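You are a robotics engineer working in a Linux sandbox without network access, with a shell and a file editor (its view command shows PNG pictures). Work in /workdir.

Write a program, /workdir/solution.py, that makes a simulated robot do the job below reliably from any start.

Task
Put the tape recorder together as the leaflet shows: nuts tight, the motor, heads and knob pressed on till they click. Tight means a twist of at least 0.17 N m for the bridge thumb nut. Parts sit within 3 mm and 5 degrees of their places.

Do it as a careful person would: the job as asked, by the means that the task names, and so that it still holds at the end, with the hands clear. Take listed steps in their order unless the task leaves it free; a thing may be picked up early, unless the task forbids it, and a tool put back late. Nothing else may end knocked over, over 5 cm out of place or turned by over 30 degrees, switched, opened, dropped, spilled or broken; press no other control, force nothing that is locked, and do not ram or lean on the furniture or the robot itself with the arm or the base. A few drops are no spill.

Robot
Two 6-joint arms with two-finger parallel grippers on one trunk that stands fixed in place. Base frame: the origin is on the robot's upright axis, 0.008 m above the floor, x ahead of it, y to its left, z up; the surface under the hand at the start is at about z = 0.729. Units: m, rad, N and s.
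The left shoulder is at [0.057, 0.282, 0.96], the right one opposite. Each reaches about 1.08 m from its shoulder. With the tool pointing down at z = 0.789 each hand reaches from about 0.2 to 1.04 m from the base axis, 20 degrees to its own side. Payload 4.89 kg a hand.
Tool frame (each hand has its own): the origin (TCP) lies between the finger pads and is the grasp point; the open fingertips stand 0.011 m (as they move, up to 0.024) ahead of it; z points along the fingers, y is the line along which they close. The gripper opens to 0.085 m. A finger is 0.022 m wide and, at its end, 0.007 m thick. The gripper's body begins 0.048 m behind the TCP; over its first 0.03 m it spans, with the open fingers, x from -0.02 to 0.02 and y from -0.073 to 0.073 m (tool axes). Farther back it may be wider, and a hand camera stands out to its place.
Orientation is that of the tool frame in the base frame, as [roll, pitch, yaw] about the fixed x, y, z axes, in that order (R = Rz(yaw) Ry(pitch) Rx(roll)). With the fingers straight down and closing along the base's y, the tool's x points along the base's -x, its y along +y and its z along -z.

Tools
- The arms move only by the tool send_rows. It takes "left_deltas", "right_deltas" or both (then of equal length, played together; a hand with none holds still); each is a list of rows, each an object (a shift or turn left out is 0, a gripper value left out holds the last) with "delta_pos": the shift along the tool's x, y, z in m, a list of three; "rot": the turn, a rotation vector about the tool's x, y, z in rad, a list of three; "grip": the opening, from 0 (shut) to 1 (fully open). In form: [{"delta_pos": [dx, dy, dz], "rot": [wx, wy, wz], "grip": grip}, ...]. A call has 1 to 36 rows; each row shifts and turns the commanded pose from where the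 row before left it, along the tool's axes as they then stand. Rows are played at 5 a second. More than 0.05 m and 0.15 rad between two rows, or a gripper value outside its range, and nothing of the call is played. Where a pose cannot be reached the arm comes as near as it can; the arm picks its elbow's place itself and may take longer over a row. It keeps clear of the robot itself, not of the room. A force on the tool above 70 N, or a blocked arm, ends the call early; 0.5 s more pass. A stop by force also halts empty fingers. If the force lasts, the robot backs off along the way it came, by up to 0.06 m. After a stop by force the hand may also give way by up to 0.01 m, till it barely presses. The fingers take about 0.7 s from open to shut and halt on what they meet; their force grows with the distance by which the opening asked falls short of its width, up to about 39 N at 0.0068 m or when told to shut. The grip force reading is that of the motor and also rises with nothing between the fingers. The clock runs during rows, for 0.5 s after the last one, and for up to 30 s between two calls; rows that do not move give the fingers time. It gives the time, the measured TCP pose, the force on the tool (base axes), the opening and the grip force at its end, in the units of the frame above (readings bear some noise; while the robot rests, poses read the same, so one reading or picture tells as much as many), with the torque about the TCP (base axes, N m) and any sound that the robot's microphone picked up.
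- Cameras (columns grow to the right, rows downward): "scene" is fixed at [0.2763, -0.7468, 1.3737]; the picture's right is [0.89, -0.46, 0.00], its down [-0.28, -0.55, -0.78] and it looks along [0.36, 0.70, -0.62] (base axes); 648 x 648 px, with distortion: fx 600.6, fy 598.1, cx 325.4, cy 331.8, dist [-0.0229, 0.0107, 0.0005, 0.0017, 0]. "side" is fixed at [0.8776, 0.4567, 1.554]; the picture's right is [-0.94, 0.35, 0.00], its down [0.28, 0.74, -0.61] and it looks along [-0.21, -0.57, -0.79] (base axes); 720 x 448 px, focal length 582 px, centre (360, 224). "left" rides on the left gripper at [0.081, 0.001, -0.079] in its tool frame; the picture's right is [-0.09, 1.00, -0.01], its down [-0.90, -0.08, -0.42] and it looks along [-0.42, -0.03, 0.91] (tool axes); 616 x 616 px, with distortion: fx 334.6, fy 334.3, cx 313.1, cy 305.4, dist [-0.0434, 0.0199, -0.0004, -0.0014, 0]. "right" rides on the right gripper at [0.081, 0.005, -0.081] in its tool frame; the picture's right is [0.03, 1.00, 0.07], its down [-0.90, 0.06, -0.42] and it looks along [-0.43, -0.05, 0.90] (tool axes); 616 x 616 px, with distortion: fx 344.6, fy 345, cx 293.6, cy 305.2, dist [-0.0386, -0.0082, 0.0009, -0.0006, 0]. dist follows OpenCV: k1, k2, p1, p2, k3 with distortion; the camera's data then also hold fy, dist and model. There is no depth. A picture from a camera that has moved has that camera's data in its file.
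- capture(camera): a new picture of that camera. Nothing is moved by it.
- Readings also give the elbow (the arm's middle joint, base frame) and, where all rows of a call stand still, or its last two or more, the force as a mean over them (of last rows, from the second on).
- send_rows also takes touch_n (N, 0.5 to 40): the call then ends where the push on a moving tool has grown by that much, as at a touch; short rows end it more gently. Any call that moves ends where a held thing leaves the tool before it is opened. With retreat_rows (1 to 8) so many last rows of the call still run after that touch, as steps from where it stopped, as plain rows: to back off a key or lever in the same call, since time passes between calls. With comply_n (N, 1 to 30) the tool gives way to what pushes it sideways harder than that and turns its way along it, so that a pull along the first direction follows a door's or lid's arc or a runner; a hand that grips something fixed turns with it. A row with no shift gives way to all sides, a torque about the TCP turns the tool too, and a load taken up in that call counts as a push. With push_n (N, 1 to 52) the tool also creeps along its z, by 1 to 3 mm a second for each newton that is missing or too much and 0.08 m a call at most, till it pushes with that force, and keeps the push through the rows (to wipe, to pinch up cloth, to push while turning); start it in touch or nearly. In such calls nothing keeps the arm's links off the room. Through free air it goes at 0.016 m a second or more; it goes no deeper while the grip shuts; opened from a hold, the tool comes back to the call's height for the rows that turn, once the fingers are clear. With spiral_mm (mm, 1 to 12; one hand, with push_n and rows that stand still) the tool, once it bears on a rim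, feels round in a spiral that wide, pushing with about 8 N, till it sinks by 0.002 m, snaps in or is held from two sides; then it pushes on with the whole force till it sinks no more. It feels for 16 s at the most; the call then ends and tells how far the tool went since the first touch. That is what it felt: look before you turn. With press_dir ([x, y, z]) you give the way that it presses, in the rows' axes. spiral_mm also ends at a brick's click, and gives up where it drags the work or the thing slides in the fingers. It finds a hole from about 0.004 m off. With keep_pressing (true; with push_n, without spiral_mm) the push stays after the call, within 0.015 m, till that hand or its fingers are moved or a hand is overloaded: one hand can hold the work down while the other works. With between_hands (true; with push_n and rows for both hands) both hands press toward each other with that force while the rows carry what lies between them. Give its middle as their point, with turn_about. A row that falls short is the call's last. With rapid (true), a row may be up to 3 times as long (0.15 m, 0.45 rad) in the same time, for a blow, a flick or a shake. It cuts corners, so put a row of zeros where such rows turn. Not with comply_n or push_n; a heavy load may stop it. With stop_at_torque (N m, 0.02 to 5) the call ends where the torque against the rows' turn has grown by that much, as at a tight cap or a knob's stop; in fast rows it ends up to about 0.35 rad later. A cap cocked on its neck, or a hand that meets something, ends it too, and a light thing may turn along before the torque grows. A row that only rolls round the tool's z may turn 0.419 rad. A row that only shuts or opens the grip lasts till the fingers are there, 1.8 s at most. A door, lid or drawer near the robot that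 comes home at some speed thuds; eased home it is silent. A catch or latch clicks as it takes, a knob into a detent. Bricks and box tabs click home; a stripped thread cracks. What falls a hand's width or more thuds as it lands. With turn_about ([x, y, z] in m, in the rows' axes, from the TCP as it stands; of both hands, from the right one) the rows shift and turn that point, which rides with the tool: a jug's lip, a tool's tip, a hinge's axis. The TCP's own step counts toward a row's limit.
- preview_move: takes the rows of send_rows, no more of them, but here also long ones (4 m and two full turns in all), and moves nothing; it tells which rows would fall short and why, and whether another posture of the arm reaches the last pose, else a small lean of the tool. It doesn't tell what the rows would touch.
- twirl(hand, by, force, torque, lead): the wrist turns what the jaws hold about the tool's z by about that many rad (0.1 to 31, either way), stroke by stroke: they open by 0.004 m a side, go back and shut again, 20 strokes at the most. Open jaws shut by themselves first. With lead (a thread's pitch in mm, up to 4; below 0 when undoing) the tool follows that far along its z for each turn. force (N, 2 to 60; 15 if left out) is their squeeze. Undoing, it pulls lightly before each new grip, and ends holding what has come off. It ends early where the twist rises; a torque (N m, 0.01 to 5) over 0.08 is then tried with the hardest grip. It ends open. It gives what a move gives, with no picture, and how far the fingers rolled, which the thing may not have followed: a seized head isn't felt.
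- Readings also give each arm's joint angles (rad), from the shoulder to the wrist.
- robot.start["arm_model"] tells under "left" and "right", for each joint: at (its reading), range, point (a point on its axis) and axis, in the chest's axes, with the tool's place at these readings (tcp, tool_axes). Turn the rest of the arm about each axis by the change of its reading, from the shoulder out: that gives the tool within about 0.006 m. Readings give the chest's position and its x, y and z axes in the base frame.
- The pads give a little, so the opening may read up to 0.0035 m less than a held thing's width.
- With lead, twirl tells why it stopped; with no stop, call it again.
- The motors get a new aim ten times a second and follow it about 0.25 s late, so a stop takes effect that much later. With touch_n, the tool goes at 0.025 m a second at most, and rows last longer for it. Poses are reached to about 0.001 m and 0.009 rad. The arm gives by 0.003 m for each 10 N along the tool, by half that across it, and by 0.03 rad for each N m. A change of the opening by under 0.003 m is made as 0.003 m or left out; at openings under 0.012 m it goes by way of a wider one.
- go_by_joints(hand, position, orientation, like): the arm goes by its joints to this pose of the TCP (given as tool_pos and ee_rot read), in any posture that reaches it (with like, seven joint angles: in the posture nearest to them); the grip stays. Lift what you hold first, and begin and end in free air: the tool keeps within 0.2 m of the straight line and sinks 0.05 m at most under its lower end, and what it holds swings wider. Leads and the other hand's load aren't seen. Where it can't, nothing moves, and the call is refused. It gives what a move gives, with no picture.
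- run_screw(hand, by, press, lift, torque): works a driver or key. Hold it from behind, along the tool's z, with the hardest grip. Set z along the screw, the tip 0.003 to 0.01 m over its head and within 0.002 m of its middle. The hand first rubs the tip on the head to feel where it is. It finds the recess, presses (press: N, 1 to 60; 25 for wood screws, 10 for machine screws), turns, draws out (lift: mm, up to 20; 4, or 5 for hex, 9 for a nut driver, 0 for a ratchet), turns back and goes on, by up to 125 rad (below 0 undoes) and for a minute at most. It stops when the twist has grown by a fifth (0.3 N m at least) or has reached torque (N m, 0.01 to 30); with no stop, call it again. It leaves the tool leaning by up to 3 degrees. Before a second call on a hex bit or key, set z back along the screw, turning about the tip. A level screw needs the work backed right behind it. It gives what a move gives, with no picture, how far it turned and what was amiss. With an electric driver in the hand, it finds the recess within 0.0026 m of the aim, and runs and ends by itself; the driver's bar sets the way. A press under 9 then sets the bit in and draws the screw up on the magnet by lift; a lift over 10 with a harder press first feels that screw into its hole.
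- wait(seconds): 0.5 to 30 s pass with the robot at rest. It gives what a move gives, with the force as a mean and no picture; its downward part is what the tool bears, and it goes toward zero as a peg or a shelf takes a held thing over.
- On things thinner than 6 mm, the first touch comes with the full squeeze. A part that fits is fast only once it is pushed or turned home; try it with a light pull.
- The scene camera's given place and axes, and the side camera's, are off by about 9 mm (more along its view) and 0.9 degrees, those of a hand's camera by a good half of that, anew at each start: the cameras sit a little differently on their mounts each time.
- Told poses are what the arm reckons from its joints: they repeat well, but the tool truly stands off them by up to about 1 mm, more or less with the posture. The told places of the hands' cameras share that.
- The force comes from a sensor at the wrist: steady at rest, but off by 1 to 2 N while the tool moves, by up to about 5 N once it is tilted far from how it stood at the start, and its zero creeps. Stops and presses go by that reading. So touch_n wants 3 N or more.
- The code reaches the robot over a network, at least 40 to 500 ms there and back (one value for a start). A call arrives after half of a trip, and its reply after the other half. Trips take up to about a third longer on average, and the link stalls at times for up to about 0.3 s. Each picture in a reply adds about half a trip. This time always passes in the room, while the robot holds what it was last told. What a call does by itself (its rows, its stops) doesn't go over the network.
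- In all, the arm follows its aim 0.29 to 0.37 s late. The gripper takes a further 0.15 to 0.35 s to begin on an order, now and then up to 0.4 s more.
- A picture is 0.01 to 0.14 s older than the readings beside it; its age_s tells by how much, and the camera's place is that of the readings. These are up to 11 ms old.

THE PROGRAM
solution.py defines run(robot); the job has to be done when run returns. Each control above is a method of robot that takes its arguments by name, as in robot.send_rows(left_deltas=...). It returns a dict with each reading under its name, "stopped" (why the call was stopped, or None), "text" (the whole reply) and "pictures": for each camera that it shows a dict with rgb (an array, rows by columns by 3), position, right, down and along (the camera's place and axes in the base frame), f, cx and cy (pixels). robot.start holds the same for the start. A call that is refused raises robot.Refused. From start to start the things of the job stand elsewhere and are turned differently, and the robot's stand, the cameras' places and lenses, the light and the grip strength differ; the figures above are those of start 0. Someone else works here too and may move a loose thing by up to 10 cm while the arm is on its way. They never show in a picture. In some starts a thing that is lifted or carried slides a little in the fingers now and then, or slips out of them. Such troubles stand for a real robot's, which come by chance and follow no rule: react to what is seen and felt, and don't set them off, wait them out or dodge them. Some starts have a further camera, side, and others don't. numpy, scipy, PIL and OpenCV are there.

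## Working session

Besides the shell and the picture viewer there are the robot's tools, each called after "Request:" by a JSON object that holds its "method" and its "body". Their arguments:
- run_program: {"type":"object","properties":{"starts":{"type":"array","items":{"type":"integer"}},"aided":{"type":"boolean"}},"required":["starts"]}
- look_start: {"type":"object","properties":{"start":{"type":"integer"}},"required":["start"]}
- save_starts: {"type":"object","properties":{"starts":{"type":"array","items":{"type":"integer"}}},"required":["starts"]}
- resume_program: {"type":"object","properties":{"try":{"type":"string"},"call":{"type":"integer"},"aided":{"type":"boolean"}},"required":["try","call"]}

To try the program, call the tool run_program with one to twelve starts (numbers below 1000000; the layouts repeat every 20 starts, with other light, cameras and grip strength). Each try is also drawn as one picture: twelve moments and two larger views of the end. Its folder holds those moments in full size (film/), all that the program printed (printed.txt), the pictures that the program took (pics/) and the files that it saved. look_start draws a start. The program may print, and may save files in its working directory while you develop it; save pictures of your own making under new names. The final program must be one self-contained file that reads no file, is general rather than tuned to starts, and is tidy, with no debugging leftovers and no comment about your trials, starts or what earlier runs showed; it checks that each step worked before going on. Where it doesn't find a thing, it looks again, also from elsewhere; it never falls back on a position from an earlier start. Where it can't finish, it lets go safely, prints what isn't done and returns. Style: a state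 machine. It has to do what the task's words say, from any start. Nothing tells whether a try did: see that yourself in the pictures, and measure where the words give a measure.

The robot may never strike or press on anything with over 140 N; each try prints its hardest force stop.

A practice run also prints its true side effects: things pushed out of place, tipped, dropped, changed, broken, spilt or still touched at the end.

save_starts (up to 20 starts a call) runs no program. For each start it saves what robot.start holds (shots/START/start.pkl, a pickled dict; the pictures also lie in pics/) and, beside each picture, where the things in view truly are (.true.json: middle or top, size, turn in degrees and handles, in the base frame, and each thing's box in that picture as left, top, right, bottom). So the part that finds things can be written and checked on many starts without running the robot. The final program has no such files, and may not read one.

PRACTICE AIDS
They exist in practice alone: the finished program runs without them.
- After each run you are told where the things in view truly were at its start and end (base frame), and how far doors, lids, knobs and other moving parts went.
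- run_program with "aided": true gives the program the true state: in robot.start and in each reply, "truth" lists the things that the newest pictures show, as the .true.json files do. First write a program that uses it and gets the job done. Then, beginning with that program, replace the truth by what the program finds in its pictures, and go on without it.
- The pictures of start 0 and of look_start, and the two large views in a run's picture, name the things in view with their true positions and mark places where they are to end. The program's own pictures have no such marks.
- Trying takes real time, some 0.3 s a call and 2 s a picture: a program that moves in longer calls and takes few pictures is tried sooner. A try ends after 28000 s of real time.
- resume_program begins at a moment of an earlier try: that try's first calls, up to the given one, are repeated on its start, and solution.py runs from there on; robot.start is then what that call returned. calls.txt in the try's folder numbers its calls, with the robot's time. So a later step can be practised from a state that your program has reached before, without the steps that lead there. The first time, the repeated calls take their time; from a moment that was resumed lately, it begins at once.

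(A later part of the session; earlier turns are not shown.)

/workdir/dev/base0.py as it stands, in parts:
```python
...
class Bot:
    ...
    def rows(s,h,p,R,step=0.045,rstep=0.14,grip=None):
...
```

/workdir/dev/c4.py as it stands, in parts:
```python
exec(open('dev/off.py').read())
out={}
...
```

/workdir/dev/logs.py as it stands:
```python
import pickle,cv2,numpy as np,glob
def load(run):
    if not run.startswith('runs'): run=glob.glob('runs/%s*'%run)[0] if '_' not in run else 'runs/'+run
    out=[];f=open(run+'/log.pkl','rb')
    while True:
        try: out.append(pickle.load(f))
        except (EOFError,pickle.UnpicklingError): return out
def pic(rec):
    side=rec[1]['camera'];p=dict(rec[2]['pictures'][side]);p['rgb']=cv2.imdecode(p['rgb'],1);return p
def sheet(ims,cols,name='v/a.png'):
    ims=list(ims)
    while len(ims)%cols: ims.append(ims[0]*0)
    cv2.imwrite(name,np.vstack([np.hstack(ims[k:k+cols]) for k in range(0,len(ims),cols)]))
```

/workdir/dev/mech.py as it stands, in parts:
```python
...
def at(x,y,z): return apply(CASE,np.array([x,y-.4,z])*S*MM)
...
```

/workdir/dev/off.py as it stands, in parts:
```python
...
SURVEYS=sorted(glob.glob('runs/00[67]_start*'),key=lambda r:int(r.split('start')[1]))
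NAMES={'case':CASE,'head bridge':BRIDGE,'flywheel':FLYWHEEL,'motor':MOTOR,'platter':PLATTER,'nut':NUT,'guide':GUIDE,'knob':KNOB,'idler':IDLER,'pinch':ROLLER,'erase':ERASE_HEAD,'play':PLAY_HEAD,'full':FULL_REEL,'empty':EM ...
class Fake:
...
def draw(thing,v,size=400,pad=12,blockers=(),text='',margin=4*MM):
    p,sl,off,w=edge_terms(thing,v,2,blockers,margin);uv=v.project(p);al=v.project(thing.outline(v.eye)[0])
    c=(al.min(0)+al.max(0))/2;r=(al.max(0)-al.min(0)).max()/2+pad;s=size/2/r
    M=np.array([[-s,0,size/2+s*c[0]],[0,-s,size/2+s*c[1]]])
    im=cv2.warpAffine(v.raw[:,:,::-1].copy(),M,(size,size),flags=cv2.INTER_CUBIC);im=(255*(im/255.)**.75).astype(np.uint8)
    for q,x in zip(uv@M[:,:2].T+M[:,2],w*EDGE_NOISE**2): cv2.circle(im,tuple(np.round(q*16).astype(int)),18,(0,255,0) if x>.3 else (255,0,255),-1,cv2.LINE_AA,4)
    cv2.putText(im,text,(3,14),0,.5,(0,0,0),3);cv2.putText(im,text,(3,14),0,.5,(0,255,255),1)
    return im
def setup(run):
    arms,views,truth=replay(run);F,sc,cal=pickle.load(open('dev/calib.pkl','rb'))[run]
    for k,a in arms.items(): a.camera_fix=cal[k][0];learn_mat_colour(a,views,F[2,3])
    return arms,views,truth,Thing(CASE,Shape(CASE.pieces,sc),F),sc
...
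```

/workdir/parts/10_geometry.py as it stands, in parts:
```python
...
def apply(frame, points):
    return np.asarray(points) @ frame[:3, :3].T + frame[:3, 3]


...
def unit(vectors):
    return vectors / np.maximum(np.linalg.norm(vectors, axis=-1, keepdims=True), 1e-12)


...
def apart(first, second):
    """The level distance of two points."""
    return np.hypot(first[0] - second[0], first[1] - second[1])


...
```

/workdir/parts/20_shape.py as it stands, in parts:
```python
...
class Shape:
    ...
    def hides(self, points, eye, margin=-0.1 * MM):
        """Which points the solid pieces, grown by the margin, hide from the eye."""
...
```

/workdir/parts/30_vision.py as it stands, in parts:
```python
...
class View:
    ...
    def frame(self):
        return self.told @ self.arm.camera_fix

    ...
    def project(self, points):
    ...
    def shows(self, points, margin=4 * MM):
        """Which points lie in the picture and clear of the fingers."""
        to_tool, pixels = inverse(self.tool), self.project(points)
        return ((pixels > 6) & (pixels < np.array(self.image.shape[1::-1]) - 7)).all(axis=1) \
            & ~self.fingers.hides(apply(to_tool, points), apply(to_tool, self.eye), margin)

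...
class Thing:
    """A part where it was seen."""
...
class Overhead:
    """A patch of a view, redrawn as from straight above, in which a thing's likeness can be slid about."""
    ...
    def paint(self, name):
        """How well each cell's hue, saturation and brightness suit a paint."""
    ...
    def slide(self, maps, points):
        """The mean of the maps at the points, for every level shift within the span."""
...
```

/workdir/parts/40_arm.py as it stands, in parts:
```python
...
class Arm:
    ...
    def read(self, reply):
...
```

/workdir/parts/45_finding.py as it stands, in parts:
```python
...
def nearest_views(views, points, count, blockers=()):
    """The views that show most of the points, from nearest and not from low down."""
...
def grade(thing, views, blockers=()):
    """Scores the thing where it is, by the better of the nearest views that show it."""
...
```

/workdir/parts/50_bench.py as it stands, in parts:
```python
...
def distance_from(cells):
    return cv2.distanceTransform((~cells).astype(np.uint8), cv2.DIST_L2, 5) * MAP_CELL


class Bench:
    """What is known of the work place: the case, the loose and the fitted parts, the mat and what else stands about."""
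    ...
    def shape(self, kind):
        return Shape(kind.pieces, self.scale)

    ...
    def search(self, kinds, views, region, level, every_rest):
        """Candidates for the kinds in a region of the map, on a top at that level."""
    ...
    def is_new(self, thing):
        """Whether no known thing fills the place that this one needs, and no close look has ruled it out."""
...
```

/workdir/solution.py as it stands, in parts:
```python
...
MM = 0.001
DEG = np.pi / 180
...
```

```bash
cd /workdir && cat >> dev/off.py <<'E'
KINDS={k.name:k for k in NAMES.values()}
def bench_of(n):
    b=Bench();b.level,b.scale,b.bare,b.mat,b.boards,T=pickle.load(open('dev/bench%s.pkl'%n,'rb'))
    T=[Thing(KINDS[k],b.shape(KINDS[k]),f) for k,f in T];b.assembly=T[:1];b.loose=T[1:];return b
def srun(n): return next(r for r in SURVEYS if r.endswith('start%s'%n))
E
cat > dev/t6.py <<'E'
exec(open('dev/off.py').read())
ims=[]
for n in(0,18,7,8):
    arms,views,truth,case,sc=setup(srun(n));b=bench_of(n)
    m=[t for t in b.loose if t.kind is MOTOR][0]
    for v in nearest_views(views,m.corners,3,[case]):
        p=Overhead(v,m.middle,1.2*MM,.04,.8*MM);sp=apply(m.frame,m.shape.spots);ok=~m.hides(sp,v.eye)
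        ims.append(draw(m,v,330,text='%.2f '%grade(m,[v]).score+' '.join('%s %.2f'%(nm,p.slide(itertools.repeat(p.paint(nm)),sp[ok&(m.shape.paints==nm)]).max()) for nm in('steel','brass'))))
    F=[t for t in b.search([PLAY_HEAD],views,distance_from(b.mat)<.035,b.level,False)]
    for v in nearest_views(views,F[0].corners,2,[case]): ims.append(draw(F[0],v,330,30,text='%.2f'%F[0].score))
    while len(ims)%5: ims.append(ims[0]*0)
    if n in(18,7):
        t=[t for t in truth if 'head bridge' in t['name']][0];r0=refine
        def refine(th,*a):
            r=r0(th,*a);print(n,'%.2f d%.0f -> %.2f d%.0f tilt %.0f'%(th.score,1000*apart(th.middle,t['centre']),r.score,1000*apart(r.middle,t['centre']),r.tilt/DEG),b.is_new(r));return r
        b.search([BRIDGE],views,distance_from(b.mat)<.035,b.level,False);refine=r0
sheet(ims,5)
E
python dev/t6.py
```

```text
18 0.16 d388 -> 0.16 d387 tilt 10 True
18 0.14 d416 -> 0.11 d417 tilt 1 True
18 0.13 d500 -> 0.12 d499 tilt 4 True
18 0.13 d385 -> 0.15 d384 tilt 7 True
18 0.12 d358 -> 0.14 d359 tilt 2 True
7 0.16 d463 -> 0.15 d465 tilt 2 True
7 0.14 d6 -> 0.14 d5 tilt 2 True
7 0.13 d476 -> 0.13 d477 tilt 4 True
7 0.13 d419 -> 0.13 d420 tilt 2 True
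7 0.12 d518 -> 0.14 d521 tilt 5 True
```

View /workdir/v/a.png

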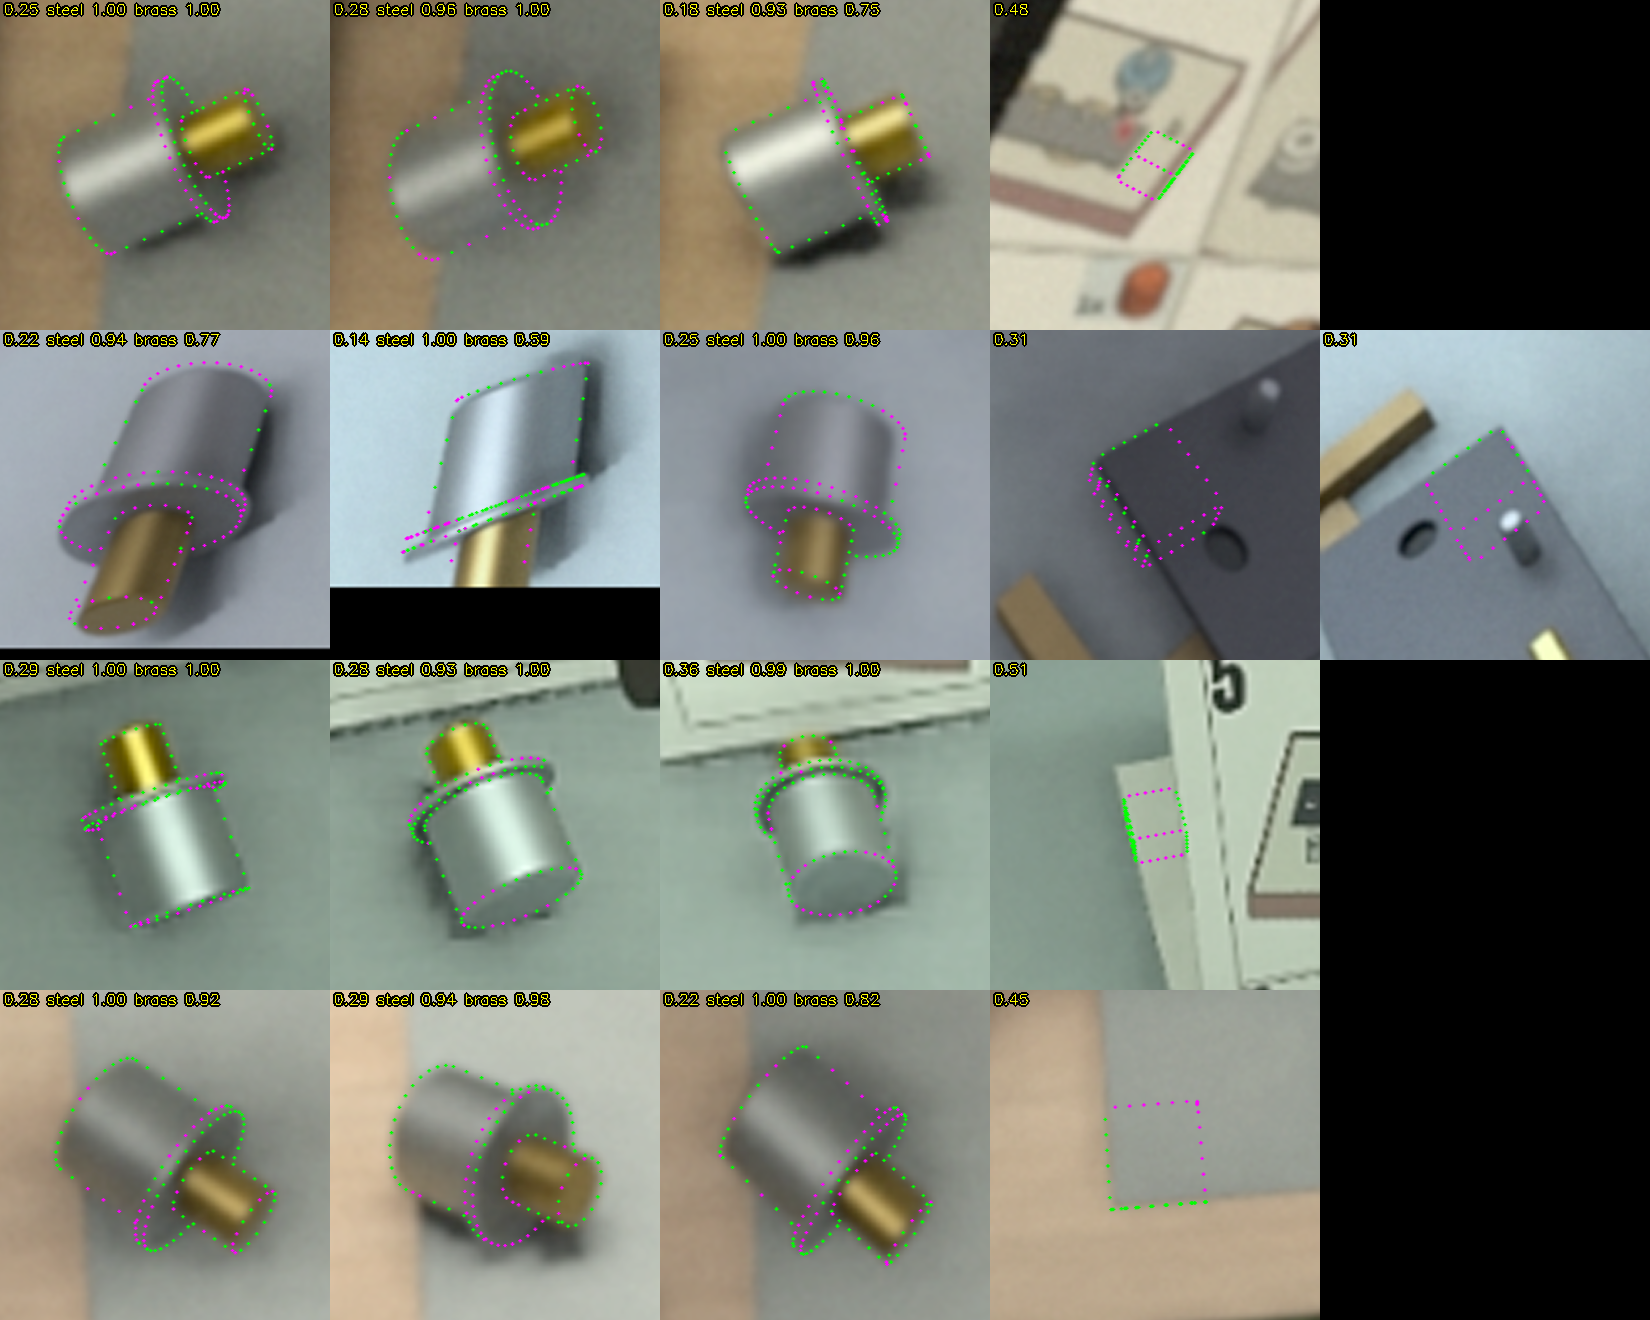

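```bash
cd /workdir && cat > dev/t7.py <<'E'
exec(open('dev/off.py').read())
for n in(18,0,7,16,9):
    arms,views,truth,case,sc=setup(srun(n));b=bench_of(n);rows=[]
    for i,v in enumerate(views):
        for t in b.loose:
            if t.kind in(BRIDGE,MOTOR,PLAY_HEAD) or not v.shows(t.corners).all() or not nearest_views([v],t.corners,1,[case]): continue
            u=fit(t.at(t.frame),[v],(3,3,.01,.01,.01,.01),[case],(5,4,3,2),v.frame[:3,:3]);p=v.project(t.middle);d=v.project(u.middle)-p
            r=p-v.centre;rows.append((i,v.arm.sign,np.linalg.norm(r),d@unit(r),np.linalg.norm(d),*p))
    R=np.array(rows)
    for s in(1,-1):
        print(n,s,next(v for v in views if v.arm.sign==s).lens[:4]*100,' '.join('r<%d: %.2f/%.2f(%d)'%(hi,np.median(R[m,3]),np.median(R[m,4]),m.sum()) for lo,hi in((0,120),(120,200),(200,260),(260,320),(320,450)) for m in[(R[:,1]==s)&(R[:,2]>lo)&(R[:,2]<hi)] if m.any()))
    print('  per view',[round(float(np.median(R[R[:,0]==i,4])),1) if (R[:,0]==i).any() else None for i in range(len(views))])
E
python dev/t7.py
```

```text
18 1 [-2.55  0.75  0.08 -0.1 ] r<120: 0.06/0.20(7) r<200: 0.10/0.29(8) r<260: -0.21/0.62(9) r<320: -0.20/0.54(10) r<450: -0.40/0.40(1)
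18 -1 [-0.17  0.79  0.02  0.03] r<120: -0.01/0.36(15) r<200: 0.01/0.25(14) r<260: -0.14/0.41(10) r<320: 0.25/0.45(5)
  per view [0.2, 1.3, 0.6, 0.6, 0.4, 0.4, 0.2, 0.3, 0.3, 0.4, 0.4, 0.4, 0.3, 0.5, 0.4, 0.4]
0 1 [-4.34  1.99 -0.04 -0.14] r<120: 0.01/0.33(9) r<200: 0.02/0.25(13) r<260: -0.14/0.42(9) r<320: -0.06/0.61(5) r<450: -0.42/0.50(3)
0 -1 [-3.86 -0.82  0.09 -0.06] r<120: 0.02/0.28(8) r<200: -0.07/0.26(9) r<260: 0.24/0.48(7) r<320: 0.28/0.68(9) r<450: -0.39/0.49(3)
  per view [0.4, 0.5, 0.6, 0.2, 0.3, 0.1, 0.2, 0.2, 0.4, 0.4, 0.5, 0.4, 0.3, 1.1, 0.7, 0.7]
7 1 [-0.09 -0.05  0.18 -0.08] r<120: 0.08/0.14(11) r<200: 0.10/0.19(11) r<260: 0.33/0.38(7) r<320: 0.05/0.20(2)
7 -1 [-4.12  1.13 -0.24  0.02] r<120: -0.01/0.18(16) r<200: 0.05/0.25(7) r<260: -0.16/0.59(5) r<320: -0.03/0.37(3) r<450: -0.21/0.83(1)
  per view [0.2, 0.2, 0.5, 0.4, 0.2, 0.2, 0.1, 0.2, 0.2, 0.7, None, 0.9, 0.4, 0.3, 0.2, 0.3]
16 1 [-1.92  2.58  0.03  0.18] r<120: -0.03/0.23(11) r<200: 0.02/0.18(12) r<260: -0.17/0.42(8) r<320: 0.34/0.66(4) r<450: -0.27/0.27(1)
16 -1 [-3.75  1.26  0.19 -0.12] r<120: 0.07/0.23(11) r<200: 0.08/0.22(21) r<260: 0.06/0.37(7) r<320: -0.21/0.61(7) r<450: -1.31/2.37(1)
  per view [0.3, 0.7, 0.7, 0.1, 0.2, 0.2, 0.2, 0.2, 0.3, 0.4, 0.4, 0.5, 0.3, 0.2, 0.2, 0.2]
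9 1 [-4.02  1.17 -0.03  0.03] r<120: -0.08/0.42(12) r<200: -0.34/0.56(7) r<260: 0.45/0.88(5) r<320: 0.15/0.28(7)
9 -1 [-5.42  0.71 -0.02 -0.08] r<120: 0.01/0.42(8) r<200: -0.13/0.35(14) r<260: -0.25/0.64(10) r<320: 0.08/0.79(4)
  per view [0.4, 0.2, 0.8, 0.8, 0.7, 0.6, 0.3, 0.6, 0.5, None, 1.7, 0.8, 0.6, 0.3, 0.3, 0.3]
```

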